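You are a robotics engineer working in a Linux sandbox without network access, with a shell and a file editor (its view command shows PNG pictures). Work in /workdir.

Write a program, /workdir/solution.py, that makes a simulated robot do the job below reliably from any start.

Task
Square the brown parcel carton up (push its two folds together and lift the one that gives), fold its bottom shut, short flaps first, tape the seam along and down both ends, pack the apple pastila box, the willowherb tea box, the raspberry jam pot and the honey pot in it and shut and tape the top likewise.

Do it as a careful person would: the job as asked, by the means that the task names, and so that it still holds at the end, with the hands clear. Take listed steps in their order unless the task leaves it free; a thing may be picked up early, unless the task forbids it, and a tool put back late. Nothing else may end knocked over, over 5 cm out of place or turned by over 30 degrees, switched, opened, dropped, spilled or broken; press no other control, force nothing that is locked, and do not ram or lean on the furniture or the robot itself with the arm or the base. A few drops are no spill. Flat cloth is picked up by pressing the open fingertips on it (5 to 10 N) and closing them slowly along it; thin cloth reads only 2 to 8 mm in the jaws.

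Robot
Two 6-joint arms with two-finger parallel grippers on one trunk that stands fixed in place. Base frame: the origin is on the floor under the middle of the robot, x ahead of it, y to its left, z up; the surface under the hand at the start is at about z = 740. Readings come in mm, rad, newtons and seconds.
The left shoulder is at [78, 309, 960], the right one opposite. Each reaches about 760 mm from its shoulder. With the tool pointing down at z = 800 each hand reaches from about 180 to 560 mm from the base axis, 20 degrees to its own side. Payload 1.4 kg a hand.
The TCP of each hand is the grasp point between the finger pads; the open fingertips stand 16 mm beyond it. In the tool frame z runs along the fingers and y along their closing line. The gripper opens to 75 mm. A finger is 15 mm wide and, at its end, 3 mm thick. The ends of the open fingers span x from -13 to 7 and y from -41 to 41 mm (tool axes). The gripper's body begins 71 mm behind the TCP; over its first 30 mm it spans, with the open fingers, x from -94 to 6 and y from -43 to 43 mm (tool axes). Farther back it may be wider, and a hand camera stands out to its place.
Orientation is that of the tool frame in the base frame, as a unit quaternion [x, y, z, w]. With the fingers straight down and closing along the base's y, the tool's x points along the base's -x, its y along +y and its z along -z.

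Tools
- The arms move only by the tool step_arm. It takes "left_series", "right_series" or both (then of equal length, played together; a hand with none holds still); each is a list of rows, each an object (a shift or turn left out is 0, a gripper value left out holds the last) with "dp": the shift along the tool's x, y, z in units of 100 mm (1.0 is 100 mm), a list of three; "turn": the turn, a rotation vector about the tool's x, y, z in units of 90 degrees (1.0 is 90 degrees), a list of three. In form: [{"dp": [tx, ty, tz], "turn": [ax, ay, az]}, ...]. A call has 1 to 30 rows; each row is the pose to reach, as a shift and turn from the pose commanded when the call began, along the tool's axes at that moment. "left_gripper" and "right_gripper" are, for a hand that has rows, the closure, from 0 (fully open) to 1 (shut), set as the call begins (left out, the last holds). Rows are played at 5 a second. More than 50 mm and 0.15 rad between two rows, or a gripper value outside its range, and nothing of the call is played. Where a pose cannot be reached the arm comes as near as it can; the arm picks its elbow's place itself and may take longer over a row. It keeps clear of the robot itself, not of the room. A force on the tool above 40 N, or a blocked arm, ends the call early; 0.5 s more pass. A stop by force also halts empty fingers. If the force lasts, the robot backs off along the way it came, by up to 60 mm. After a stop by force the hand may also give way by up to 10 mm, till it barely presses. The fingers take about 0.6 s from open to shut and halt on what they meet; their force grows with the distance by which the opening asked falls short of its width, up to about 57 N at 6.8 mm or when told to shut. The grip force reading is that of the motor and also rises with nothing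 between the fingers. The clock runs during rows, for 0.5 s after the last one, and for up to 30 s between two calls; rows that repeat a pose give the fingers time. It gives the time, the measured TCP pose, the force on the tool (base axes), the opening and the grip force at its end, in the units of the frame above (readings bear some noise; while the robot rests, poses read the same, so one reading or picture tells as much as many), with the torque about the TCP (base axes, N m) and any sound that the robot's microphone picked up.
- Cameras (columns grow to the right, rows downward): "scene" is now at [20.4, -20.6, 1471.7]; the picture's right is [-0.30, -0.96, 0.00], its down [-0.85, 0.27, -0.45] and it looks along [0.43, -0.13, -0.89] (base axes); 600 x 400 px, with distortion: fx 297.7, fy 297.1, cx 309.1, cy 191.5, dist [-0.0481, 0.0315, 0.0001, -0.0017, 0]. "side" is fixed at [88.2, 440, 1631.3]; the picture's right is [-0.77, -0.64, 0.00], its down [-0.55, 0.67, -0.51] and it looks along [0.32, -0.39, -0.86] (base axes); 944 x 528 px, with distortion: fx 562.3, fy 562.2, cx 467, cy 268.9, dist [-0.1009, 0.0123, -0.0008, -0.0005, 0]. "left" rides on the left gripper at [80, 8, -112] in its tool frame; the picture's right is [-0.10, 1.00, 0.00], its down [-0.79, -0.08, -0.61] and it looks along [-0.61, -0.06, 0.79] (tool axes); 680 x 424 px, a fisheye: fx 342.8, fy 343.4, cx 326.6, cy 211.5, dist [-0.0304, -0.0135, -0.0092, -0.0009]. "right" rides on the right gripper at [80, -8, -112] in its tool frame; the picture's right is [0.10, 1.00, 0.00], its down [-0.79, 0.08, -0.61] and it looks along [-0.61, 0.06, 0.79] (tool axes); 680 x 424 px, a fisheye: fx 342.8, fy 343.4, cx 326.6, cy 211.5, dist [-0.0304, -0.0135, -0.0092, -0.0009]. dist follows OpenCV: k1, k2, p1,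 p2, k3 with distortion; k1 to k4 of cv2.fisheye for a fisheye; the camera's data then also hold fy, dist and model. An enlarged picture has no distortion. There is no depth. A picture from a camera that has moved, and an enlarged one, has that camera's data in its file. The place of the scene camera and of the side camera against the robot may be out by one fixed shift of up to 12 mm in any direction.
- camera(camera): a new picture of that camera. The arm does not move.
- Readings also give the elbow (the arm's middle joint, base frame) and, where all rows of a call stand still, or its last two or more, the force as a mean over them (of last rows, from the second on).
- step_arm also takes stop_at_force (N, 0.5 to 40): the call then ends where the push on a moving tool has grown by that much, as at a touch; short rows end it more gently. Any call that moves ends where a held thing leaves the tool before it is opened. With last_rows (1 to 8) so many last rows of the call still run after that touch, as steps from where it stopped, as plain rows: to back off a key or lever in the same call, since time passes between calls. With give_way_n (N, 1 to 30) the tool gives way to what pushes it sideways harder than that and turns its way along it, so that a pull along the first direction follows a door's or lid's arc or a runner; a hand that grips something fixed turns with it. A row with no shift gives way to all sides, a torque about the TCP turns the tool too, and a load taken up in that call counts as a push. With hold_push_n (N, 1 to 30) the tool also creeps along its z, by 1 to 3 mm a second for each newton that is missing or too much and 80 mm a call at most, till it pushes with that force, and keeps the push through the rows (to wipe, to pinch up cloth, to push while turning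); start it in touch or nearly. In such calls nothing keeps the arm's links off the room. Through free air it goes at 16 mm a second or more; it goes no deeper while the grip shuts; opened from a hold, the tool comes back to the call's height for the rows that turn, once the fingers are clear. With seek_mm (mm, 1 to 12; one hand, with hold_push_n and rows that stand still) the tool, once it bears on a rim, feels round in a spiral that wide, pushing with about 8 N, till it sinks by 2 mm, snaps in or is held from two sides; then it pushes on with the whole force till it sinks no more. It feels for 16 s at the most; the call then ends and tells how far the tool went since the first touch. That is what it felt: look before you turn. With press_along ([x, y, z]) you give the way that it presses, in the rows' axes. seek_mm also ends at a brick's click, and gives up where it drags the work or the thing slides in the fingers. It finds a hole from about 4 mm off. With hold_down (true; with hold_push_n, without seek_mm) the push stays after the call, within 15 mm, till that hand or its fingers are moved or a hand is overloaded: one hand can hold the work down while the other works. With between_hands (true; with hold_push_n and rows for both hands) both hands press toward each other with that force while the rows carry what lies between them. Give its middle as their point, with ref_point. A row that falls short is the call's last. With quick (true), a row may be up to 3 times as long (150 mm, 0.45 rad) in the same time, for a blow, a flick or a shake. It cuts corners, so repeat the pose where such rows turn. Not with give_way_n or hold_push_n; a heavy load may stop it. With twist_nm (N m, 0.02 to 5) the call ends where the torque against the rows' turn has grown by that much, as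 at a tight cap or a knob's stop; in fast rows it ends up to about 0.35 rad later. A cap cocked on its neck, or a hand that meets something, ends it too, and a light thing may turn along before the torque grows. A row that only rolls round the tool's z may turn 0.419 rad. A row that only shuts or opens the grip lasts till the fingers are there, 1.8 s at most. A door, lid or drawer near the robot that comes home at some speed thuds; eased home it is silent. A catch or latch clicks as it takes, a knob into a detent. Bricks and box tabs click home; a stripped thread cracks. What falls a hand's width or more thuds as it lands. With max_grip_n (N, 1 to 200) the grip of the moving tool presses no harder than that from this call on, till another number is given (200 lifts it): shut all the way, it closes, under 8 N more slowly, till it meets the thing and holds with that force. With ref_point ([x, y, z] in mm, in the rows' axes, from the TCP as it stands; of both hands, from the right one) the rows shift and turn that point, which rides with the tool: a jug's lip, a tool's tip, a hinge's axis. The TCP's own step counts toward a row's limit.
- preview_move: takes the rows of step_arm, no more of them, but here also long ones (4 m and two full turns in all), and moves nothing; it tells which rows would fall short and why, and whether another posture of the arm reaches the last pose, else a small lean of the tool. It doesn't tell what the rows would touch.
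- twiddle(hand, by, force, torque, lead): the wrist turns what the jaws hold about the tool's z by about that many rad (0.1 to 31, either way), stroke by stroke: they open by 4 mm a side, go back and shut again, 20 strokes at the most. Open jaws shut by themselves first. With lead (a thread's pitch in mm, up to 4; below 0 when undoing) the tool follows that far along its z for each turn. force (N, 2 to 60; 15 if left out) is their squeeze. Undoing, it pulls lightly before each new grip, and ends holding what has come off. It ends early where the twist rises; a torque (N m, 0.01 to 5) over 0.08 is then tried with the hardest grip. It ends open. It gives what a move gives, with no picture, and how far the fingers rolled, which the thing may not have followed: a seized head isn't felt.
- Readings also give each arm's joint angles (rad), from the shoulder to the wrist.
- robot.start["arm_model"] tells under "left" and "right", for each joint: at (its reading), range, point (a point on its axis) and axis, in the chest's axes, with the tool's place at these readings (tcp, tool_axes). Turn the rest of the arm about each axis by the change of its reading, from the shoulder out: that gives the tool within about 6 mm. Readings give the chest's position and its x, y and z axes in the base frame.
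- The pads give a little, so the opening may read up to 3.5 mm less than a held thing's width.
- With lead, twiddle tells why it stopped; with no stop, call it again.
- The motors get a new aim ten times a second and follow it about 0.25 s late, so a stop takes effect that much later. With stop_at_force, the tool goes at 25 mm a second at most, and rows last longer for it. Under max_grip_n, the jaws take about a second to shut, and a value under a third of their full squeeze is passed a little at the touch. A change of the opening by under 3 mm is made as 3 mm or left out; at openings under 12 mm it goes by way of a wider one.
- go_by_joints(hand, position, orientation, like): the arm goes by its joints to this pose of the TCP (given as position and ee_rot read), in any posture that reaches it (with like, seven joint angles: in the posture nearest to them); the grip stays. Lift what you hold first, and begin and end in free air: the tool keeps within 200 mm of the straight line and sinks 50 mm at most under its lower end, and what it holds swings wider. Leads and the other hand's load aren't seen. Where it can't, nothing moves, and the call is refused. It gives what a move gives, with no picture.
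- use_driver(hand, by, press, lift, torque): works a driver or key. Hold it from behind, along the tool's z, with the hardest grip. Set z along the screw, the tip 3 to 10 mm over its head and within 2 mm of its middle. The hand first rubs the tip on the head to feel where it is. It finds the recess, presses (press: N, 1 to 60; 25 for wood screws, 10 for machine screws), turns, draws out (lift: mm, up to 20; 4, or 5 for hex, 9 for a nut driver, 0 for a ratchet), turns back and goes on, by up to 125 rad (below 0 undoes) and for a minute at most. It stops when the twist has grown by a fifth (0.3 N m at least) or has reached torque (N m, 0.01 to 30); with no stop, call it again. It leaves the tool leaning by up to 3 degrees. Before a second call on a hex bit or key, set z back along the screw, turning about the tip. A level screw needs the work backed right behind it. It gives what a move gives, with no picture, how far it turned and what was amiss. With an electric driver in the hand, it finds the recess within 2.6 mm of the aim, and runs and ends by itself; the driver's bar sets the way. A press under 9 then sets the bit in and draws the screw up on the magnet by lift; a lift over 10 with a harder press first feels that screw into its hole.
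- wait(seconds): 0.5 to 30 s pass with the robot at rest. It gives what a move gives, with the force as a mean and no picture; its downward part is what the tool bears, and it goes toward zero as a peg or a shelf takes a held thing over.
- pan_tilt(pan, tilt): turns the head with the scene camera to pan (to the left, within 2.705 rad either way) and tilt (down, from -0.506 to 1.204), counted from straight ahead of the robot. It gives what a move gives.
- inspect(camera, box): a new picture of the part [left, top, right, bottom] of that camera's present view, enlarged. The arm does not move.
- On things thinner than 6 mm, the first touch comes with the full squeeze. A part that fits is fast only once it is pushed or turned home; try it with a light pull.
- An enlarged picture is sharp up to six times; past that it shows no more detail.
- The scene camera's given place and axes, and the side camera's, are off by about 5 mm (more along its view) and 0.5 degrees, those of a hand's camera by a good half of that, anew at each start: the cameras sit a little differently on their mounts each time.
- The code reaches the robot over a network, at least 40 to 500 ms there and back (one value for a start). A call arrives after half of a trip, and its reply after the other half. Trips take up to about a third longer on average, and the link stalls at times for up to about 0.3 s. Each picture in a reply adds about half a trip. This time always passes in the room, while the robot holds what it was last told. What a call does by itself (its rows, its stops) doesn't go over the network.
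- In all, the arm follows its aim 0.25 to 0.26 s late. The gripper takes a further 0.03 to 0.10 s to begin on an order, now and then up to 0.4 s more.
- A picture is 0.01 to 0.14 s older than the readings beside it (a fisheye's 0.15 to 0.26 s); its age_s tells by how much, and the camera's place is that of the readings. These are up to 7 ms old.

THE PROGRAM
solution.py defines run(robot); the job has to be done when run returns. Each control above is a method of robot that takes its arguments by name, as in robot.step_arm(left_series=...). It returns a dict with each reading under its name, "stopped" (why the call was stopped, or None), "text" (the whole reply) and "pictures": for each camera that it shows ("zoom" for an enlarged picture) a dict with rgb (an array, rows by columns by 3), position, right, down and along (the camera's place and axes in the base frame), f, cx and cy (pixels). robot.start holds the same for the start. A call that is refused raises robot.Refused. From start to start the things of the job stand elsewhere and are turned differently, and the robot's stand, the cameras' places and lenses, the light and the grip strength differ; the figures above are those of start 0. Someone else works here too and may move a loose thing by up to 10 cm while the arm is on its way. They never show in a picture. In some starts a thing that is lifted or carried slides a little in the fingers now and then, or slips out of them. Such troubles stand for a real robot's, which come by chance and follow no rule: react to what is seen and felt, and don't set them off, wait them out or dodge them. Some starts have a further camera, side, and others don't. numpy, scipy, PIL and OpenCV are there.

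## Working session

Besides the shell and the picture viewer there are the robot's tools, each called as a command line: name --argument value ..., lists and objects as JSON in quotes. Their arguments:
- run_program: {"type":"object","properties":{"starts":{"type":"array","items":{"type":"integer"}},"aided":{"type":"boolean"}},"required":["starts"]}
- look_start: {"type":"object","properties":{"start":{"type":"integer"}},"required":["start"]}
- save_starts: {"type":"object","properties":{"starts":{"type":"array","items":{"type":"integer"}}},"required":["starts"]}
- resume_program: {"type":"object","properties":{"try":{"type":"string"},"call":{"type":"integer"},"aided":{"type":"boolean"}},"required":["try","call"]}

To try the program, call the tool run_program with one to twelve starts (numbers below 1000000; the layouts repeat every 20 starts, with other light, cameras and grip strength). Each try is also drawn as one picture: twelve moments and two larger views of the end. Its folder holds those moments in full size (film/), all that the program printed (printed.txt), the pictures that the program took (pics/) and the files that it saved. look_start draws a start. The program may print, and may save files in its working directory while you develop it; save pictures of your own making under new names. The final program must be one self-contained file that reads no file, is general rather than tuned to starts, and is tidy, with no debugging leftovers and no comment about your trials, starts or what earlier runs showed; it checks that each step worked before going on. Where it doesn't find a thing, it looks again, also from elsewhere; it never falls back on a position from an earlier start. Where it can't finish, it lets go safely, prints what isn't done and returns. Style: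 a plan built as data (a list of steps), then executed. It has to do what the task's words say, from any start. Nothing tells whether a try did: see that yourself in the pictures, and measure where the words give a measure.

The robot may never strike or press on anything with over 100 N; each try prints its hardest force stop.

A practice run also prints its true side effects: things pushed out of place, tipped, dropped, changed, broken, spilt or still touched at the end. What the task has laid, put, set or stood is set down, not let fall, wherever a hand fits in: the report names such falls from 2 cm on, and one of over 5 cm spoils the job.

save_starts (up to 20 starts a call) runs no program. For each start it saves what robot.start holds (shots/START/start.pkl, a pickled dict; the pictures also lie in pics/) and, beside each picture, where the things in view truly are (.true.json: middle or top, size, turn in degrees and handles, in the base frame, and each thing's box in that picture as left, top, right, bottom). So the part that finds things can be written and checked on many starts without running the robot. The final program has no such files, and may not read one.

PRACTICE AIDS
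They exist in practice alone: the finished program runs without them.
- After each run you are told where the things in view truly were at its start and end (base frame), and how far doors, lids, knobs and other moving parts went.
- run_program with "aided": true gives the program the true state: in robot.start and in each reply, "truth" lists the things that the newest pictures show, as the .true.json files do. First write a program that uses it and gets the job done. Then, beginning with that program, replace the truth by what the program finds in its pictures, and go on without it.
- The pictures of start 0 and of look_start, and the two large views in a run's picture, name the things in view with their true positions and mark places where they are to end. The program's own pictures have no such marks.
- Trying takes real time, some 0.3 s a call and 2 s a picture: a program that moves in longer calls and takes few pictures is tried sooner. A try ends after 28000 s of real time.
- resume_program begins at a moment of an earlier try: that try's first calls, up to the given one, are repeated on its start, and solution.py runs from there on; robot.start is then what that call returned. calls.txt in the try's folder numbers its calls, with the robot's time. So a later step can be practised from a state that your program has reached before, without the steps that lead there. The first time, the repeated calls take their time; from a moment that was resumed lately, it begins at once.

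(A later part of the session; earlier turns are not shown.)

```bash
cd /workdir && sed -n 1,420p src/d_job.py
```

```text
# ---------------------------------------------------------------- the job

PARKED = {"left": Goal(vec(280, 480, 980), heading(35, 80)),
          "right": Goal(vec(190, -570, 990), heading(-65, 80))}
LOOKING = {"left": Goal(vec(400, 40, 1060), heading(-35, 55)),
           "right": Goal(vec(380, -380, 1060), heading(-10, 55))}
# Joint angles from which a hand's camera sees the flat carton.
SURVEY = {
    "left": [(-44, 50, 51, 38, 105, 97), (-71, 35, 77, 63, 46, 101), (-73, 25, 99, 46, 46, 91),
             (-49, 12, 114, -5, 96, 103), (-40, 49, 50, 52, 132, -38), (-42, 43, 68, 66, 102, -70),
             (-29, 30, 99, 44, 143, -89), (-30, 43, 83, 8, 146, -87)],
    "right": [(-10, 17, 99, 74, 66, -28), (-14, -1, 107, 55, 77, -105), (47, 44, 92, 75, 145, -95),
              (65, 1, 127, 38, 141, -72), (27, 17, 100, 74, 112, 69), (-33, 49, 67, 69, 38, 82),
              (-41, 31, 121, 59, 29, 94), (-58, 3, 142, 14, 25, 91)]}
# Where the arms reach best for each part of the work.
FLAT_PLACE = Place(415, -210, 0)
LYING_PLACE = Place(410, -225, 0)
FOLDING_PLACE = Place(432, -180, 1)
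PACKING_PLACE = Place(315, -118, 22)
GUN_PLACE = Place(420, -620, 38)
NECK_GRASP = Goal(HANDLE_NECK, heading(180, 90))      # the right hand in the gun's frame
WRIST_LEAST_X = 234.0                                 # of an arm that reaches low across the trunk


class Job:
    """What is known of the robot and the things while the plan runs."""

    def __init__(self, robot):
        self.arms = Arms(robot)
        self.eyes = Eyes(robot, self.arms)
        self.carton, self.gun = Carton(Place(440, -160)), Gun(Place(470, -560))
        self.gun_home = self.gun_grasp = self.good_in_hand = None
        self.goods, self.packed = {}, set()           # those seen outside the carton; those in it
        self.attempt, self.tape_laid = 0, False

    def see(self, thing, hands_free=True, or_else=(), hand_over_it=None):
        """Look for a thing where it was; failing that, farther round, with the arms away, and from the hands."""
        find = partial(self.eyes.find, thing, or_else=or_else,
                       others=[other for other in (self.carton, *self.goods.values()) if other.name != thing.name])
        found = hand_over_it and find(view=self.eyes.from_hand(hand_over_it))
        found = found or (not or_else and find(40)) or find(170)
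        if found is None and hands_free:
            self.park(*HANDS)
            found = find(260)
            for hand in HANDS:
                if found is None:
                    self.arms.swing(**{hand: LOOKING[hand]}, hold=6)
                    found = find(view=self.eyes.from_hand(hand))
                    self.park(hand)
        check(found, f"the {thing.name} is not seen as it should be")
        return found

    def see_carton(self, hands_free=True, **expected):
        self.carton = replace(self.carton, **expected)
        self.carton = self.see(self.carton, hands_free)
        return self.carton.place

    def see_gun(self):
        turned = [self.gun.varied((0, 0, yaw)) for yaw in (-120, 120) if self.attempt]
        self.gun = self.see(self.gun, or_else=turned)
        return self.gun.place

    def see_good(self, good, hand_over_it=None):
        self.goods[good.name] = self.see(self.goods.get(good.name, good), hand_over_it=hand_over_it)
        return self.goods[good.name].place

    def park(self, *hands):
        away = {hand: PARKED[hand] for hand in hands if self.arms.goal[hand].rows_to(PARKED[hand], 20) > 1}
        if away:
            self.arms.swing(**away)

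    def approach(self, place, see, hover, **options):
        """Bring the hands to their hover goals at a thing, till it is seen to have stayed put."""
        for _ in range(4):
            goals = hover(place)
            self.arms.swing(**goals, **options)
            place, before = see(), place
            if place.near(before, 12, 6):
                if any(self.arms.goal[hand].rows_to(goal, 20) > 1 for hand, goal in goals.items()):
                    self.arms.swing(**goals)
                return place
        raise Trouble("a thing does not stay where it is")

    def holds(self, hand, width):
        return 0.8 * width - 2 < self.arms.opening(hand) < 1.3 * width + 2

    def pinch_flap(self, hand):
        self.arms.move(jaws={hand: 0}, hold=2, max_grip_n=200)
        check(self.holds(hand, CARD), f"the {hand} hand missed a flap")


def leaning(lean):
    """The turn that makes an upright thing lean toward x and y by these angles."""
    return turn(Y, lean[0]) @ turn(X, -lean[1])


def leaned_in(hand, point, R, spot=0 * Z):
    """A spot of the tool on a point, the hand leaning toward its shoulder as the reach demands."""
    toward = unit((SHOULDER[hand] - point)[:2])
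    goals = [tip_at(point, leaning(toward * lean) @ R, spot) for lean in range(0, 40, 2)]
    return max(goals, key=lambda goal: min(room(hand, goal), 0.15))


def prodding(hand, place, point, lean, spot=FINGERTIP):
    """A fingertip on a point, from the hand's own side: the jaws lie along the place's y and the
    hand leans outward. It is pitched as steeply as the arm's reach allows."""
    tilt = place.R @ turn(X, -lean if hand == "left" else lean)
    goals = [tip_at(point, tilt @ heading(0, pitch), spot) for pitch in range(86, 40, -3)]
    return max(goals, key=lambda goal: min(room(hand, goal), 0.3))


def from_end(place, side, lean, tipped=0.0, flip=1):
    """Tool axes for a hand at the carton's left (1) or right (-1) end with the jaws across the
    carton, leaning outward, the fingers tipped away from the robot. With flip -1 the sloping
    edge of the fingers is on the outside."""
    (c, s), (ct, st) = cos_sin(lean), cos_sin(tipped)
    down, outward = vec(st, 0, -ct), side * Y
    x, z = flip * (outward * c + down * s), down * c - outward * s
    return place.R @ np.c_[x, np.cross(z, x), z]


def look_around(job):
    """Find the things, and learn from the flat carton how hands and cameras truly stand."""
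    arms, eyes = job.arms, job.eyes
    job.park(*HANDS)
    eyes.face_the_table()
    place, shots = job.see_carton(), []
    for hand in HANDS:
        for angles in SURVEY[hand]:
            arms.swing(**{hand: pose_of(hand, np.radians(angles))}, hold=6)
            shots.append((hand, arms.read_pose(hand), eyes.from_hand(hand)))
        job.park(hand)
    check(job.see_carton().near(place, 2, 1), "the carton was moved while it was measured")
    job.carton = eyes.calibrate(job.carton, eyes.close_up(place.at(0, -WIDTH / 2), 215), shots)


# ---------------------------------------------------------------- squaring and turning the carton

def slide_flat_carton(job):
    """Draw the flat carton with two fingertips to where both hands have room at its folds."""
    arms = job.arms

    def fingers(place, height, force=0.0):
        point = place.at(0, -70, 2 * CARD + height)
        return leaned_in("right", point, heading(place.yaw, 90), FINGERTIP).pushing(-Z * force)

    for force in (6, 8, 10):
        place = job.approach(job.carton.place, job.see_carton, lambda at: {"right": fingers(at, 85)},
                             jaws={"right": 75})
        arms.move(right=[fingers(place, 15), fingers(place, 0, force)], step=15)
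        arms.move(right=fingers(FLAT_PLACE, 0, force), step=12, within=50)
        arms.move(right=fingers(FLAT_PLACE, 70), step=20)
        if job.see_carton(place=FLAT_PLACE).near(FLAT_PLACE, 35, 9):
            return
    raise Trouble("the flat carton does not slide")


def open_carton(job):
    """Push the two folds together and lift the right one, which gives, till the walls stand."""
    arms, gape = job.arms, (15, 19, 11)[job.attempt % 3]
    upper_finger = vec(4, gape / 2 + 2.5, 16)         # level with the fold when the other is on the table
    first = job.carton.corner if job.carton.corner > 6 else 0

    def tips(place, corner=0.0, gap=0.0, heights=(0.0, 0.0), force=0.0):
        c, s = cos_sin(corner)
        left = place.at(-10, LENGTH / 2 + gap, heights[0])
        right = place.at(-10, -LENGTH / 2 - WIDTH * c - gap, WIDTH * s + heights[1])
        push, down = unit(left - right) * force, Z * min(force, 2)
        planted = down + Z * force / 3 if corner < 70 else 0
        return {"left": prodding("left", place, left, 23 + corner / 10).pushing(-push * vec(1, 1, 0) - planted),
                "right": prodding("right", place, right, 24, upper_finger).pushing(
                    push if corner else push - down)}

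    def too_far_apart():
        return (np.linalg.norm(arms.pose("left").tip - arms.pose("right").tip)
                - np.linalg.norm(arms.goal["left"].tip - arms.goal["right"].tip))

    place = job.approach(job.carton.place, job.see_carton, lambda at: tips(at, first, 14, (115, 90)),
                         jaws={"left": 0, "right": gape})
    arms.reach(**tips(place, first, 14, (20, 28)))
    arms.move(**tips(place, first, 14, (-8, 0)), step=10)
    low = (arms.pose("left").tip[2] - TABLE,
           0 if first else (arms.pose("right").p + arms.pose("right").R @ upper_finger)[2] - TABLE)
    for force in (4,) if first else (6, 12, 18):
        arms.move(**tips(place, first, -3, low, force), step=5)
        check(too_far_apart() > -25, "a fingertip slipped off a fold")
    extra = 0.0
    for corner, force, at in ((20, 14, place), (38, 11, place), (52, 8, place), (64, 5, place),
                              (76, 4, LYING_PLACE), (90, 4, LYING_PLACE)):
        if corner > first:
            arms.move(**tips(at, corner, -3, (low[0] if at is place else 16, 0), force + extra), step=10, within=55)
            extra = np.clip(extra + 0.12 * (too_far_apart() + 5), -2, 8)
    job.see_carton(False, place=LYING_PLACE, corner=98)


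def set_corners(job):
    """Press the walls over beyond the square and hold them there, so that they spring back to it."""
    arms, place = job.arms, job.carton.place

    def fold(corner, height=0.0):
        c, s = cos_sin(corner)
        return prodding("right", place, place.at(-10, -LENGTH / 2 - WIDTH * c, WIDTH * s + height), 24,
                        vec(4, 10, 16))

    def top(corner, height=0.0):
        c, s = cos_sin(corner)
        return tip_at(place.at(0, 10 - WIDTH * c, 2 * CARD + WIDTH * s + height), from_end(place, 1, 55))

    beside = prodding("left", place, place.at(-10, 122, 60), 32)
    arms.move(right=fold(92).pushing(-Z * 5), left=arms.goal["left"].slack, step=15)
    arms.move(left=[beside, tip_at(place.at(0, 170, 180), top(90).R), top(110, 35)])
    arms.move(right=[fold(a).pushing(-Z * 3) for a in (102, 112)], step=12, jaws={"left": 50})
    arms.move(left=top(112).pushing(-Z * 3), step=15)
    arms.move(left=[top(a).pushing(-Z * 6) for a in (124, 135)], right=[fold(112, 20), fold(95, 50)], step=12)
    arms.wait(8)
    arms.move(left=[top(120), top(105), top(90, 5), top(90, 50)], step=12)
    job.park(*HANDS)
    job.see_carton(corner=90)
    check(job.carton.square, "the walls do not stay square")


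def stand_carton(job, end_up, to):
    """Take it by the upper one of its near flaps and turn that end up."""
    arms = job.arms

    def on_flap(place, tilt, height=0.0, radius=48):
        c, s = cos_sin(tilt)
        along, across = LONG_HINGE + radius, WIDTH / 2 + CARD / 2
        point = place.at(across * s - along * c, 12,
                         (MIDDLE_HEIGHT[end_up] + along) * s + (MIDDLE_HEIGHT[""] + across) * c + height)
        return tip_at(point, from_end(place, 1, 66, min(90 - tilt, 72)))

    job.park("right")
    place = job.approach(job.carton.place, job.see_carton, lambda at: {"left": on_flap(at, 0, 100, 88)},
                         jaws={"left": 50})
    arms.reach(left=on_flap(place, 0, 2, 85), step=20)
    arms.move(left=on_flap(place, 0, 2), step=12)
    arms.move(left=on_flap(place, 18, 15), jaws={"left": 22}, step=12)
    job.pinch_flap("left")
    arms.move(left=[on_flap(place, 40, 17), on_flap(FOLDING_PLACE, 70, 24), on_flap(to, 90, 28)], step=15)
    standing = on_flap(to, 90, 3)
    arms.move(left=standing, step=8)
    arms.move(jaws={"left": 30}, hold=2)
    arms.move(left=[standing.shifted(to.R @ vec(0, 25, 50)), standing.shifted(vec(-30, 130, 80))], step=20)
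    job.see_carton(place=to, end_up=end_up)


def by_end_walls(place, height, gap=0.0, force=0.0, x=0.0):
    """The shut fingertips of both hands on the end walls."""
    return {hand: tip_at(place.at(x, side * (105 + gap), height),
                         place.R @ turn(X, -37 * side) @ heading(0, 62)).pushing(place.R @ Y * -side * force)
            for hand, side in zip(HANDS, (1, -1))}


def take_by_end_walls(job, height, force, x=0.0):
    over = MIDDLE_HEIGHT[job.carton.end_up] + 130
    place = job.approach(job.carton.place, job.see_carton, lambda at: by_end_walls(at, over, 40),
                         jaws={"left": 0, "right": 0})
    job.arms.reach(**by_end_walls(place, height, 16, x=x))
    job.arms.move(**by_end_walls(place, height, 0, 1, x), step=8)
    job.arms.move(**by_end_walls(place, height, 0, force, x), step=8)


def leave_end_walls(job, place, height):
    job.arms.swing(**by_end_walls(place, height, 25), step=12)
    job.arms.move(**by_end_walls(place, 230, 50))


def shift_carton(job, to, force, suits=lambda place: True):
    """Slide the standing carton between the hands, unless it stands near enough."""
    height = 88
    for distance, angle in ((14, 5), (20, 7), (25, 9)):
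        if job.carton.place.near(to, distance, angle) and suits(job.carton.place):
            return
        take_by_end_walls(job, height, force)
        job.arms.reach(**by_end_walls(to, height + 3, 0, force), step=10)
        leave_end_walls(job, to, height)
        job.see_carton(place=to)
    check(job.carton.place.near(to, 30, 10), "the carton does not slide to its place")


def tip_carton(job):
    """Lift it between two fingertips near its front, so that it swings onto its side."""
    arms, off_middle = job.arms, 46
    take_by_end_walls(job, 112, 6, -off_middle)
    arms.move(**by_end_walls(job.carton.place, 180, 0, 6, 10), step=8, hold=5)
    for height in (150, MIDDLE_HEIGHT[""] + off_middle - 4):
        arms.move(**by_end_walls(LYING_PLACE, height, 0, 6, -9), step=8)
    leave_end_walls(job, LYING_PLACE, height)
    job.see_carton(place=LYING_PLACE, end_up="", corner=90, flaps=FOLDS[0], taped=True)


# ---------------------------------------------------------------- folding the flaps

def across_short_flaps(carton, y, z, tipped=18, lean=37, force=0.0):
    """The right hand's fingertips over the left short flap and its heel over the right one."""
    goal = tip_at(carton.at(-5, y, z), from_end(carton.place, -1, lean, tipped, -1))
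    return goal.pushing(-Z * force).pushing(-Z * force, carton.at(-5, y - 110, z))


def fold_left_flap(job):
    """Bend it in the jaws, which does not push the walls askew, then press it on down."""
    arms, first = job.arms, job.carton.flaps[0]

    def on_flap(place, angle, lean, radius=48, gape=0.0, force=0.0, pitch=72):
        c, s = cos_sin(angle)
        point = replace(job.carton, place=place).at(-10, 101.75 - radius * s, radius * c - 2 * CARD)
        return tip_at(point, place.R @ turn(X, lean) @ heading(0, pitch), vec(0, gape / 2, 16)).pushing(
            place.R @ vec(0, -min(c / 2, 0.25), -1) * force)

    job.park("left")
    flap = partial(on_flap, job.approach(job.carton.place, job.see_carton,
                                         lambda at: {"right": on_flap(at, first, 0, 98, pitch=58)},
                                         jaws={"right": 50}))
    arms.reach(right=flap(first, first), step=15)
    job.pinch_flap("right")
    arms.move(right=[flap(first, first, force=3), flap(28, 28, force=6)], step=10)
    check(job.holds("right", CARD), "the left flap is blocked")
    arms.move(right=[flap(a, a, force=6) for a in (45, 61)], step=10, within=20)
    arms.move(right=flap(76, 58, 52, 14, 6), jaws={"right": 14}, step=10)
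    arms.move(right=[flap(92, 45, 52, 40, 5.5), flap(108, 35, 50, 40, 4.5)], jaws={"right": 40}, step=10, hold=8)
    arms.move(right=[flap(60, 35, 55, 40), flap(35, 25, 95, 40), flap(25, 10, 125, pitch=58)], step=20)
    job.see_carton(flaps=FOLDS[1])


def fold_right_flap(job):
    """Push it in against the left hand, which braces the other end."""
    arms, carton = job.arms, job.carton
    left = carton.place.R @ Y

    def brace(gap, z=-22, force=0.0):
        square_on = from_end(carton.place.moved(0, 0, carton.corner - 90), 1, 56)
        return tip_at(carton.at(0, 105 + gap, z), square_on).pushing(-left * force)

    def on_flap(angle, radius, gap=0.0, force=0.0):
        c, s = cos_sin(angle)
        goal = across_short_flaps(carton, radius * s - 101.75 - (gap + 5) * c, radius * c + gap * s,
                                  max(38 - angle / 2.6, 6), min(58 - angle / 3, 37))
        return goal.shifted(carton.place.R @ X * (3 + 5 * s)).pushing((left * c - Z * s) * force)

    arms.swing(brace(45, 45), on_flap(0, 110, 35), jaws={"left": 60, "right": 0})
    arms.reach(brace(18), on_flap(0, 55, 18), step=20)
    for angle, force in ((10, 4), (35, 5.5), (65, 5), (103, 4.5)):
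        if angle > carton.flaps[1] - 10:
            arms.move(brace(0, force=max(force * cos_sin(angle)[0], 0)), on_flap(angle, 55, 0, force), step=10)
    arms.wait(2)
    check(arms.miss("right") < 20, "the right flap does not go down")
    arms.move([brace(20), brace(60, 45)], [on_flap(60, 60, 15), across_short_flaps(carton, -30, 65)], step=15)
    job.see_carton(False, flaps=FOLDS[2])


def hold_short_flaps(job):
    """Keep both down with the right hand, so that a long flap can pass over them."""
    arms, across = job.arms, partial(across_short_flaps, job.carton)
    if arms.goal["right"].rows_to(across(-30, 65), 50) > 2:
        arms.swing(right=across(-60, 110), jaws={"right": 0})
    arms.reach(right=across(62, 58))
    arms.move(right=[across(62, 20), across(57, -3, force=2.5)], step=10, within=22)
    check(job.carton.place.near(job.see_carton(False, flaps=(88, 92, 0, 0)), 26, 9), "the hand pushes the carton away")


def on_long_flap(carton, side, angle, y=70, radius=51, force=0.0):
    """The left hand's jaws about the left corner of the far (1) or near (-1) long flap."""
    c, s = cos_sin(angle)
    hinge = vec(side * 71.75, y, -CARD)
    goal = tip_at(carton.at(*(hinge + radius * vec(-side * s, 0, c))),
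                  from_end(carton.place, 1, 82, side * angle))
    return goal.pushing(-Z * force, carton.at(*hinge))


def take_long_flap(job, flap, angle):
    job.arms.swing(left=flap(angle, 165, 62), jaws={"left": 52})
    job.arms.reach(left=flap(angle, 125, 54))
    job.arms.move(left=flap(angle), step=15)
    job.pinch_flap("left")


def leave_long_flap(job, flap, angle):
    job.arms.move(left=flap(angle), step=15)
    job.arms.move(jaws={"left": 22}, hold=2)
    job.arms.move(left=flap(angle, 145, 60), step=20)


def spread_long_flaps(job):
    """Bend them a little outward, as they block the short ones when they lean in."""
    for side in (1, -1):
        flap = partial(on_long_flap, job.carton, side)
        take_long_flap(job, flap, 0)
        job.arms.move(left=[flap(0, force=8), flap(-20, force=8)], step=10, hold=10)
        leave_long_flap(job, flap, -4)
        job.see_carton()


def fold_long_flap(job, side):
    """Take a long flap by its corner and crease it over the short ones."""
    arms, carton, index = job.arms, job.carton, 2 if side > 0 else 3
    flap = partial(on_long_flap, carton, side)
    take_long_flap(job, flap, carton.flaps[index])
    arms.move(left=[flap(a, force=1 + a / 8) for a in np.linspace(carton.flaps[index], 35, 4)[1:]], step=10, within=20)
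    if side > 0:
        arms.move(right=[across_short_flaps(carton, *spot) for spot in ((45, 60), (20, 100), (-60, 100))], step=20)
    arms.move(left=[flap(a, force=1 + a / 8) for a in (50, 66, 80)], step=10)
    if arms.miss("left") > 10:
        arms.move(left=flap(73, force=10), step=10)
    arms.wait(25)
    arms.move(left=flap(62, force=4), step=15)
    leave_long_flap(job, flap, 45)
    job.park("right")
    job.see_carton(flaps=FOLDS[index + 1])
    check(job.carton.flaps[index] > 25, "a long flap does not stay bent")


# ---------------------------------------------------------------- taping

def shift_gun(job, to):
    """Carry the gun by the middle of its handle to another place on the table."""
    arms = job.arms
```

```bash
cd /workdir && sed -n 421,830p src/d_job.py; cat src/z_dev.py
```

```text
    def handle(place, height=0.0):
        flip = 180 * (job.gun.place.R @ X @ unit(job.gun.place.at() - SHOULDER["right"]) < -0.2)
        return leaned_in("right", place.at(*HANDLE_MIDDLE) + Z * height, heading(place.yaw + flip, 90))

    def carried(place, height):
        return handle(place, height).pushing(Z * GUN_WEIGHT, place.at(*GUN_MASS_CENTRE))

    job.park(*HANDS)
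    place = job.approach(job.see_gun(), job.see_gun, lambda at: {"right": handle(at, 85)}, jaws={"right": 62})
    arms.reach(right=handle(place, 25), step=20)
    arms.move(right=handle(place), step=15, within=15)
    arms.move(jaws={"right": 0}, hold=3, max_grip_n=200)
    check(job.holds("right", HANDLE_WIDTH), "the hand missed the tape gun's handle")
    job.gun_home = job.gun_home or place
    arms.move(right=carried(place, 30), step=20)
    arms.swing(right=carried(to, 30), step=20)
    arms.move(right=[carried(to, 3), handle(to, -2)], step=10)
    arms.move(jaws={"right": 62}, hold=2)
    arms.move(right=handle(to, 90))
    job.gun = Gun(to)
    job.park("right")
    check(job.see_gun().near(to, 25, 10), "the tape gun did not come to its place")


def lay_gun_ready(job):
    if not job.see_gun().near(GUN_PLACE, 25, 10):
        shift_gun(job, GUN_PLACE)
    return job.gun.place


def return_gun(job):
    lay_gun_ready(job)
    shift_gun(job, job.gun_home)


def gun_at(job, roller, R, push=0 * Z):
    """The right hand's goal that puts the gun's roller on a point, with R as the gun's axes."""
    goal = Goal(roller + R @ (job.gun_grasp.p - ROLLER), R @ job.gun_grasp.R)
    return goal.pushing(Z * GUN_WEIGHT, roller + R @ (GUN_MASS_CENTRE - ROLLER)).pushing(push, roller)


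def gun_lying(job, place, height):
    return gun_at(job, place.at(*ROLLER) + Z * height, place.R)


def gun_taping(job, y, z, tilt=0.0, push=(0.0, 0.0)):
    """The gun upright in the plane of the seam, its handle tilted toward the left end."""
    c, s = cos_sin(tilt)
    nose, R = vec(0, -s, -c), job.carton.place.R
    return gun_at(job, job.carton.at(0, y, z), R @ np.c_[nose, np.cross(-X, nose), -X], R @ vec(0, *push))


def make_room_for_gun(job, force):
    """Slide the carton to where the right arm clears the trunk with the gun at the left end."""
    def clearance(place):
        hand = Goal(place.at(5, 302, 78), heading(place.yaw, 0, -92))
        return links("right", job.arms.skew["right"].motor_angles(hand))[-1][0] - WRIST_LEAST_X

    lack = np.clip(40 - clearance(FOLDING_PLACE), 0, 60)
    shift_carton(job, FOLDING_PLACE.moved(0.4 * lack, 0, -0.1 * lack), force, lambda place: clearance(place) > 14)


def see_gun_in_hand(job, spread=vec(3, 1, 2, 10), slips=((0, 0), (0, -14), (0, -28), (14, 0), (0, -42))):
    """Learn from the hub of its roll how far the gun has slid along its handle and swung down."""
    seats = [small_motion(vec(slide, 0, 0, 0, swing, 0)) @ job.gun_grasp.inverse for slide, swing in slips]
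    seen = job.eyes.find_held("right", GUN_HUB, "crimson", seats, spread)
    seat = seen or seats[0]
    job.gun_grasp, job.eyes.in_hand["right"] = seat.inverse, placed(GUN_HULL, seat.p, seat.R)
    return seen


def take_gun(job):
    """Grip the neck of its handle so that the hand is level when the gun is upright."""
    arms = job.arms

    def neck(place, height=0.0):
        return Goal(place.at(*HANDLE_NECK) + Z * height, heading(place.yaw + 180, 90))

    job.park(*HANDS)
    place = job.approach(lay_gun_ready(job), partial(lay_gun_ready, job), lambda at: {"right": neck(at, 100)},
                         jaws={"right": 62})
    arms.reach(right=neck(place, 30), step=20)
    arms.move(right=neck(place), step=15, within=15)
    arms.move(jaws={"right": 0}, hold=3, max_grip_n=200)
    check(job.holds("right", HANDLE_WIDTH), "the hand missed the tape gun's handle")
    job.gun_grasp = NECK_GRASP
    see_gun_in_hand(job, vec(6, 3, 5, 0.5), [(0, 0), (12, 0)])
    arms.move(right=gun_lying(job, place, 120), step=20)
    arms.swing(right=gun_taping(job, -260, 20), hold=2)
    check(see_gun_in_hand(job) and job.gun_grasp.rows_to(NECK_GRASP, 26) < 1, "the tape gun has slid in the fingers")


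def put_gun(job):
    """Lay it down with the hand upright; if it has swung in the fingers, the table sets it level."""
    arms, job.gun_grasp = job.arms, NECK_GRASP
    if arms.goal["right"].R[2, 2] > -0.7:
        arms.swing(right=gun_taping(job, -260, 60))
    arms.swing(right=gun_lying(job, GUN_PLACE, 130))
    arms.move(right=gun_lying(job, GUN_PLACE, 20), step=14, within=80)
    lying = gun_lying(job, GUN_PLACE, 0)
    arms.move(right=[lying, lying.slack], step=8, within=80)
    arms.move(jaws={"right": 62}, hold=2)
    job.gun, job.gun_grasp, job.eyes.in_hand["right"] = Gun(GUN_PLACE), None, None
    arms.move(right=lying.slack.shifted(Z * 110))


def roller_at(job, goal):
    """Where the roller is for this pose of the hand, along the carton's y and z."""
    roller = goal @ job.gun_grasp.inverse @ Goal(ROLLER, np.eye(3))
    return (job.carton.place.R.T @ (roller.p - job.carton.at()))[1:]


def roll(job, *goals):
    """Lead the roller through these goals, and give by how much it ends off the last."""
    job.arms.move(right=list(goals), step=8)
    off = roller_at(job, job.arms.pose("right")) - roller_at(job, goals[-1])
    check(np.abs(off).max() < 18 and job.holds("right", HANDLE_WIDTH), "the tape gun's roller is off its way")
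    return off


def press_roller(job, y, z, tilt, push):
    """Press the roller on the carton, and give by how much that surface is off."""
    way, off = unit(vec(*push)), 0.0
    while abs(off) < 24:
        beyond = roll(job, gun_taping(job, *(vec(y, z) + off * way), tilt, push)) @ way
        off += beyond
        if abs(beyond) < 4 or off * beyond <= 0:
            return off * way.sum()
    raise Trouble("the roller does not bear on the carton")


def tape_seam(job):
    """While the left hand holds the flaps shut, roll the tape up the right end and along the seam."""
    arms, gun = job.arms, partial(gun_taping, job)

    def holder(y, z, force=0.0):
        x = FLAP * np.diff(np.sin(np.radians(job.carton.flaps[2:])))[0] / 2 * (z > 25)
        return tip_at(job.carton.at(x, y, z), from_end(job.carton.place, 1, 48)).pushing(-Z * force)

    arms.swing(left=holder(70, 85), jaws={"left": 75})
    check(job.carton.place.near(job.see_carton(False), 15, 4), "the carton has left its place")
    arms.reach(left=holder(55, 65))
    arms.move(left=holder(55, 30, 1), step=10)
    arms.move(jaws={"left": 50}, hold=2)
    arms.move(left=[holder(55, 15, 7), holder(55, 0, 19)], step=8)
    check(abs(arms.pose("left").tip[2] - job.carton.at()[2]) < 8, "the long flaps are not held shut")
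    job.see_carton(False, flaps=FOLDS[-1])
    arms.reach(right=gun(-135, -TAB), step=20)
    arms.heard = ""
    dy = press_roller(job, -116, -TAB, 0, (4.8, 0))
    roll(job, gun(dy - 116, -10, 0, (4.8, 0)))
    roll(job, gun(dy - 118, -8), gun(dy - 118, 16), gun(dy - 98, 18))
    dz = press_roller(job, dy - 96, 12, 0, (0, -4.5))
    roll(job, gun(dy - 45, dz + 12, 0, (0, -5)))
    check("rip" in arms.heard, "the tape does not unroll")
    arms.move(left=[holder(55, 10), holder(70, 70), holder(230, 70)], step=20)
    job.park("left")
    roll(job, gun(dy + 81, dz + 12, 0, (0, -5)))
    roll(job, gun(dy + 81, dz + 20))


def tape_left_end(job):
    """Tilt the gun over the edge, roll it down the wall and draw it away, which cuts the tape."""
    arms, gun = job.arms, partial(gun_taping, job)

    def holder(z, yaw=-73, pitch=49, y=40):
        return tip_at(job.carton.at(-15, y, z), heading(yaw, pitch, -66))

    tilt = 92
    over_the_gun = [tip_at(vec(500, 180, 1100), heading(-15, 30, -55)), holder(170, -56, 30, 15),
                    holder(70, -64, 42, 20)]
    arms.move(right=[gun(100, 25, 45), gun(112, 22, tilt), gun(128, 15, tilt)], step=12)
    arms.reach(right=gun(126, -10, tilt), step=10)
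    arms.swing(left=over_the_gun[0], jaws={"left": 0})
    arms.move(left=over_the_gun[1:])
    arms.move(left=[holder(15), holder(1).pushing(vec(0, 1.5, -11))], step=15, within=20)
    dy = press_roller(job, 116, -10, tilt, (-4.3, 0))
    roll(job, gun(dy + 116, -TAB - 3, tilt, (-4.3, 0)))
    job.tape_laid = True
    arms.move(right=gun(dy + 124, -TAB - 3, tilt), step=8)
    arms.move(left=[holder(15), *over_the_gun[::-1]], step=25)
    job.park("left")
    arms.move(right=[gun(150, -35, 60), gun(180, 0, 30), gun(180, 50)], step=15)
    arms.move(right=gun(-150, 70))


def check_tape(job):
    """See that tape lies all along the seam and down both ends."""
    job.park(*HANDS)
    place, carton, job.tape_laid = job.see_carton(), job.carton, False
    check(shows_tape(job.eyes.close_up(carton.at(), 140), carton, [(y, 0) for y in range(-90, 91, 10)]),
          "tape is missing along the seam")
    job.arms.swing(**by_end_walls(place, carton.at()[2] - TABLE + 15, 65, x=-35), hold=2)
    for hand, y in zip(HANDS, (104, -104)):
        check(shows_tape(job.eyes.from_hand(hand), carton, [(y, z) for z in (-12, -24, -36)]),
              f"tape is missing down the {hand} end")


# ---------------------------------------------------------------- packing

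def about_good(good, place, height=0.0, held=False):
    """The left hand about a good outside the carton, as upright as the arm's reach allows. Once
    held, the good leans with the hand, about its foot."""
    upright = heading(-20 if good.round else wrap(place.yaw, 180) - 90, 90)
    pivot = good.grip_height if held else 8
    return leaned_in("left", place.at(z=BOARD + good.grip_height - pivot + height), upright, pivot * Z)


def pick_good(job, good):
    """Grip it gently from above."""
    arms, grip = job.arms, partial(about_good, good)
    job.park(*HANDS)
    place = job.approach(job.see_good(good), partial(job.see_good, good, "left"), lambda at: {"left": grip(at, 105)},
                         jaws={"left": 75 if good.size[2] > 50 else 66}, hold=3)
    arms.reach(left=grip(place, 45), step=20)
    arms.move(left=grip(place), step=12, within=14)
    arms.follow({}, jaws={"left": 0}, hold=5, max_grip_n=good.squeeze)
    check(job.holds("left", good.size[0]), f"the hand missed the {good.name}")
    job.good_in_hand = job.goods[good.name]
    settled, lifted = (grip(place, height, True).pushing(Z * good.weight) for height in (12, 105))
    arms.follow({"left": [settled]}, step=5, hold=5)      # ends early if the jaws close further
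    arms.move(left=lifted, step=15)
    check(job.holds("left", good.size[0]), f"the {good.name} has slipped out of the hand")


def pack_good(job, good):
    """Lower it into its corner of the carton, leaning so that the hand clears the flaps."""
    arms = job.arms

    def holding(foot, yaw, lean):
        return leaned_in("left", foot, leaning(lean) @ heading(yaw, 90), good.grip_height * Z)

    def slot(height, inward=0.0, load=1):
        foot = place.at(*vec(*good.slot) * (1 - inward), 2 * CARD + height)
        return holding(foot, place.yaw + good.hand_yaw, place.R[:2, :2] @ good.lean).pushing(Z * good.weight * load)

    def lower(*spots, within):
        arms.move(left=[slot(*spot) for spot in spots], step=12, within=within)
        check(job.holds("left", good.size[0]), f"the {good.name} has slipped out of the hand")

    place = job.see_carton(False)
    check(place.near(PACKING_PLACE, 35, 12), "the carton has left its place")
    arms.swing(left=holding(vec(370, 60, TABLE + 205), -45, (-16, 13)))
    arms.swing(left=slot(195, 0.4))
    arms.reach(left=slot(185, 0.4))
    lower((150, 0.35), (120, 0.25), within=25)
    lower((90, 0.1), (50,), within=25)
    lower((15,), (3, 0, 0), within=28)
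    arms.move(jaws={"left": good.size[0] + 10}, hold=3)
    job.good_in_hand = None
    job.packed.add(job.goods.pop(good.name).name)
    arms.move(left=[slot(*spot, 0) for spot in ((40, 0), (80, 0.2), (120, 0.4), (185, 0.4))], step=20)


def put_good_back(job):
    good, job.good_in_hand = job.good_in_hand, None
    job.arms.swing(left=about_good(good, good.place, 105, True))
    job.arms.move(left=about_good(good, good.place, 0, True), step=12)
    job.arms.move(jaws={"left": good.size[0] + 20}, hold=3)
    job.arms.move(left=about_good(good, good.place, 105), step=20)


# ---------------------------------------------------------------- when a step goes wrong

def back_off(job, hand):
    """Draw a hand back along its fingers, raise it and swing it outward."""
    arms, pose = job.arms, job.arms.pose(hand)
    keep = hand == "left" and job.good_in_hand and job.holds(hand, job.good_in_hand.size[0])
    if pose.rows_to(PARKED[hand], 40) > 2:
        arms.swing(**{hand: pose}, jaws={} if keep else {hand: min(arms.opening(hand) + 16, 75)}, hold=2)
        rise = np.clip(job.carton.place.at(z=200)[2] - pose.tip[2], 0, 200) * (pose.R[2, 2] < -0.9)
        clear = leaned_in(hand, pose.p - pose.R[:, 2] * (0 if rise else 55) + Z * (rise + 10), pose.R)
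        arms.follow({hand: [clear if room(hand, clear) > 0 else pose]}, step=20)
        q = joints(hand, arms.pose(hand))
        while pose_of(hand, q).tip[2] < TABLE + 310 and q[1] > -0.5:
            q[1] -= 0.05
        arms.swing(**{hand: pose_of(hand, q)})
        arms.swing(**{hand: pose_of(hand, np.r_[joints(hand, PARKED[hand])[0], q[1:]])})
    if keep:
        put_good_back(job)
    job.park(hand)


def lift_gun_off(job):
    arms, pose = job.arms, job.arms.pose("right")
    y, z = roller_at(job, pose)
    if abs(y) < 200:
        held = pose.pushing(Z * GUN_WEIGHT, (pose @ job.gun_grasp.inverse).p)
        out = job.carton.place.R @ Y * np.sign(y) * 25 * (z < 5)
        arms.swing(right=held.shifted(out))
        arms.move(right=[held.shifted(out + Z * (80 - z)), gun_taping(job, y, 90), gun_taping(job, -200, 90)], step=20)


def let_go(job):
    """Set down what the hands hold and bring them clear of everything."""
    with suppress(Trouble):
        back_off(job, "left")
    with suppress(Trouble):
        if job.gun_grasp and job.holds("right", HANDLE_WIDTH):
            lift_gun_off(job)
            put_gun(job)
        job.gun_grasp = job.eyes.in_hand["right"] = None
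        back_off(job, "right")


def take_stock(job):
    check(not job.gun_grasp, "the tape gun is still in the hand")
    job.park(*HANDS)
    job.carton = job.see(job.carton, or_else=job.carton.other_states)


# ---------------------------------------------------------------- the plan

class Step:
    """An action with its arguments. It is left out if its stage begins with a carton for which
    the condition does not hold."""

    def __init__(self, action, *arguments, when=lambda job: True):
        self.action, self.arguments, self.when = action, arguments, when


def lies(job):
    return not job.carton.end_up


def unsquared(job):
    return lies(job) and not job.carton.square


def untaped(job):
    return not job.tape_laid


def stands_up(flap):
    return lambda job: job.carton.flaps[flap] < 30


def shutting(force):
    return [Step(shift_carton, FOLDING_PLACE, force),
            Step(spread_long_flaps, when=lambda job: job.attempt and stands_up(1)(job)),
            Step(fold_left_flap, when=stands_up(0)),
            Step(fold_right_flap, when=stands_up(2)),
            Step(hold_short_flaps, when=stands_up(2)),
            Step(fold_long_flap, 1, when=stands_up(2)),
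            Step(fold_long_flap, -1, when=stands_up(3)),
            Step(make_room_for_gun, force, when=untaped),
            Step(take_gun, when=untaped),
            Step(tape_seam, when=untaped),
            Step(tape_left_end, when=untaped),
            Step(put_gun, when=untaped),
            Step(check_tape)]


def packing(good):
    def outside(job):
        return good.name not in job.packed

    return [Step(shift_carton, PACKING_PLACE, 10, when=lambda job: not job.carton.place.near(PACKING_PLACE, 28, 10)),
            Step(pick_good, good, when=outside),
            Step(pack_good, good, when=outside)]


PLAN = [
    ("look round", [Step(look_around)]),
    ("lay the tape gun ready", [Step(shift_gun, GUN_PLACE)]),
    ("square the carton up", [
        Step(slide_flat_carton, when=lambda job: lies(job) and job.carton.corner < 15),
        Step(open_carton, when=unsquared),
        Step(set_corners, when=unsquared),
        Step(stand_carton, "bottom", FOLDING_PLACE, when=lies)]),
    ("shut and tape the bottom", [Step(stand_carton, "bottom", FOLDING_PLACE, when=lies), *shutting(4)]),
    ("turn the carton upright", [
        Step(tip_carton, when=lambda job: job.carton.end_up == "bottom"),
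        Step(stand_carton, "top", PACKING_PLACE, when=lambda job: job.carton.end_up != "top")]),
    *[("pack the " + good.name, packing(good)) for good in (PASTILA, TEA, JAM, HONEY)],
    ("shut and tape the top", shutting(12)),
    ("put the tape gun back", [Step(return_gun)]),
]
ATTEMPTS = 5


def carry_out(job, name, steps):
    """Do the steps of a stage; where one goes wrong, let go, look, and begin the stage anew."""
    for job.attempt in range(ATTEMPTS):
        try:
            if job.attempt:
                take_stock(job)
            for step in [step for step in steps if step.when(job)]:
                step.action(job, *step.arguments)
            return True
        except (Trouble, job.arms.robot.Refused) as trouble:
            print(f"{name}: {trouble}")
            let_go(job)
    return False


def run(robot):
    job = Job(robot)
    for done, (name, steps) in enumerate(PLAN):
        if not carry_out(job, name, steps):
            tidied = job.gun_home is None or carry_out(job, *PLAN[-1])
            print("Not done: " + "; ".join(name for name, _ in PLAN[done:-1 if tidied else None]))
            return
    print("The carton is packed, shut and taped.")


# ================================================================ DEV HARNESS
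import pickle, glob, json, os, traceback, time
np.set_printoptions(precision=1, suppress=True, linewidth=200)
def I(v): return '(' + ','.join(f'{round(float(np.nan_to_num(x, nan=-999)))}' for x in v) + ')'
def log(*a, **k):
    with open('log.txt', 'a') as f: f.write(' '.join(map(str, a)) + '\n')
print = log
def tstate(T, n):
    N = {k.replace('brown parcel carton', 'c'): t for k, t in T.items() if t['n'] == n}; o = ''
    if 'c' in N: c = N['c']; o += f"c{I(c['centre'])} y{c['yaw'] + 90:.0f} t{c['tilt']:.0f}"
    for k, t in sorted(N.items()):
        if 'now' in t and abs(t['now']) > 2.5 and abs(t['now'] - 90) > 0.7 and 'back wall' not in k and not ('right wall' in k and 'c left wall' in N): o += ' ' + ''.join(w[0] for w in k.split()[1:3]) + f"{t['now']:.0f}"
    return o
class Proxy:
    def __init__(s, robot):
        s.robot, s.start, s.Refused, s.n, s.T, s.calls, s.job = robot, robot.start, robot.Refused, 0, {}, [], None
        s.take(robot.start)
    def take(s, r):
        for t in r.get('truth', []): s.T[t['name']] = dict(t, n=s.n)
    def __getattr__(s, name):
        def call(**kw):
            r = getattr(s.robot, name)(**kw); s.n += 1; s.take(r)
            s.calls.append(dict({k: v for k, v in r.items() if k not in ('pictures', 'text')}, n=s.n, call=name))
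            for cam, p in r.get('pictures', {}).items():
                cv2.imwrite(f'v{s.n:03d}_{cam}.png', p['rgb'][..., ::-1]); s.calls[-1]['pic'] = {k: v for k, v in p.items() if k != 'rgb'}
            if name == 'step_arm':
                o = f'[{s.n}] ' + [f.name + ':' + str(f.lineno) for f in traceback.extract_stack() if f.name not in ('call', 'play', '<genexpr>', 'move', 'swing', 'reach', 'follow', 'roll', 'lower')][-1]
                for h in HANDS:
                    if h + '_series' in kw:
                        m = s.job.arms.skew[h].true(Goal(vec(*r[h + '_position']), Rotation.from_quat(r[h + '_ee_rot']).as_matrix()))
                        o += f" {h[0].upper()}{I(m.tip)} e{I(m.tip - s.job.arms.goal[h].tip)} F{I(r[h + '_ft_force'])} o{r[h + '_opening']:.0f}"
                extra = [l[:130] for l in r['text'].split('\n') if 'out of reach' in l or l.startswith(('heard', 'stopped'))]
                log(o, '|', tstate(s.T, s.n), *extra)
            return r
        return call
_lead = Arms.lead
def lead(self, hand, goal):
    q, m = solve_joints(hand, goal)
    if m < 0 and getattr(lead, 'n', None) != self.robot.n: lead.n = self.robot.n; log(f'   !! reach {hand} {I(goal.p)} q{I(np.degrees(q))} {m:.2f}')
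    return _lead(self, hand, goal)
Arms.lead = lead
_find = Eyes.find
def find(self, thing, *a, **k):
    P = self.robot
    if getattr(P.robot, 'dry', False) is True: return P.robot.find(thing)
    FITS.clear(); f = _find(self, thing, *a, **k); q = ' '.join(f'{r[1][0]:.1f}/{r[2][0]:.2f}' for r in FITS[:4])
    t = next((t for n, t in P.T.items() if n.endswith(thing.name)), None); o = ''
    if f and t:
        C = vec(*t['centre'])
        if thing.name == 'carton' and (f.end_up or f.taped): C = (C + P.T['brown parcel carton back wall']['centre']) / 2
        o = ' err' + I([f.place.x - C[0], f.place.y - C[1], wrap(f.place.yaw - t['yaw'], 90) * (len(f.turns) > 1)])
        if thing.name == 'carton': o += f' k{f.corner:.0f} f{I(f.flaps)}'
    log(f'[{P.n}] . see', thing.name, I((f.place.x, f.place.y, f.place.yaw)) + o if f else 'NONE', q); return f
Eyes.find = find; _fit = fit; FITS = []
def fit(*a, **k): FITS.append(_fit(*a, **k)); return FITS[-1]
_held = Eyes.find_held
def held(self, *a):
    if getattr(self.robot.robot, 'dry', False) is True: return a[3][0]
    FITS.clear(); f = _held(self, *a); m = f and f @ NECK_GRASP
    log(f'[{self.robot.n}] . held', m and I(m.p) + I(np.degrees(rotvec(m.R))), ' '.join(f'{r[1][0]:.2f}/{r[2][0]:.2f}' for r in FITS)); return f
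Eyes.find_held = held
class Saver(pickle.Pickler):
    def persistent_id(s, o):
        if isinstance(o, Proxy): return 'robot'
        if isinstance(o, type) and globals().get(o.__name__) is o and o.__module__ == __name__: return o.__name__
class Halt(BaseException): pass
_run, _Job = run, Job
def run(robot):
    P = Proxy(robot); first = 0; G = globals()
    if RESUME:
        class Loader(pickle.Unpickler):
            def persistent_load(s, k): return P if k == 'robot' else globals()[k]
        first = RESUME[1]; job, P.n, P.T = Loader(open(glob.glob(f'/workdir/runs/{RESUME[0]}*/ck{first}.pkl')[0], 'rb')).load()
        fresh = _Job(P)
        for a, b in ((job, fresh), (job.arms, fresh.arms), (job.eyes, fresh.eyes)):
            for k, v in vars(b).items(): vars(a).setdefault(k, v)
    else: job = _Job(P)
    P.job = job; i = 0; plan = []
    def logged(i, action):
        def act(job, *a):
            if not os.path.exists(f'ck{i}.pkl'): Saver(open(f'ck{i}.pkl', 'wb')).dump((job, P.n, P.T))
            log(f'=== {i} @{P.n} {action.__name__} t={job.arms.reading["clock"]:.0f} cpu={time.process_time():.0f}' + ' retry' * (job.attempt > 0))
            if i >= STOP: raise Halt
            action(job, *a)
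        return act
    for name, steps in PLAN:
        plan.append((name, [Step(logged(i + k, st.action), *st.arguments, when=lambda job, st=st, n=i + k: (n >= first or job.attempt > 0) and st.when(job)) for k, st in enumerate(steps)])); i += len(steps)
    try:
        for name, steps in plan:
            if not carry_out(job, 'TROUBLE ' + name, steps): log('GAVE UP'); break
        else: log(f'=== {i} @{P.n} ALL DONE t={job.arms.reading["clock"]:.0f}')
    except Halt: pass
    except Exception: log('CRASH', traceback.format_exc()[-900:])
    try: job.eyes.close_up(job.carton.place.at(z=90), 200); robot.pan_tilt(pan=2.6, tilt=-0.5)
    except Exception: pass
    pickle.dump(P.calls, open('calls.pkl', 'wb'))
ATTEMPTS = 4
```

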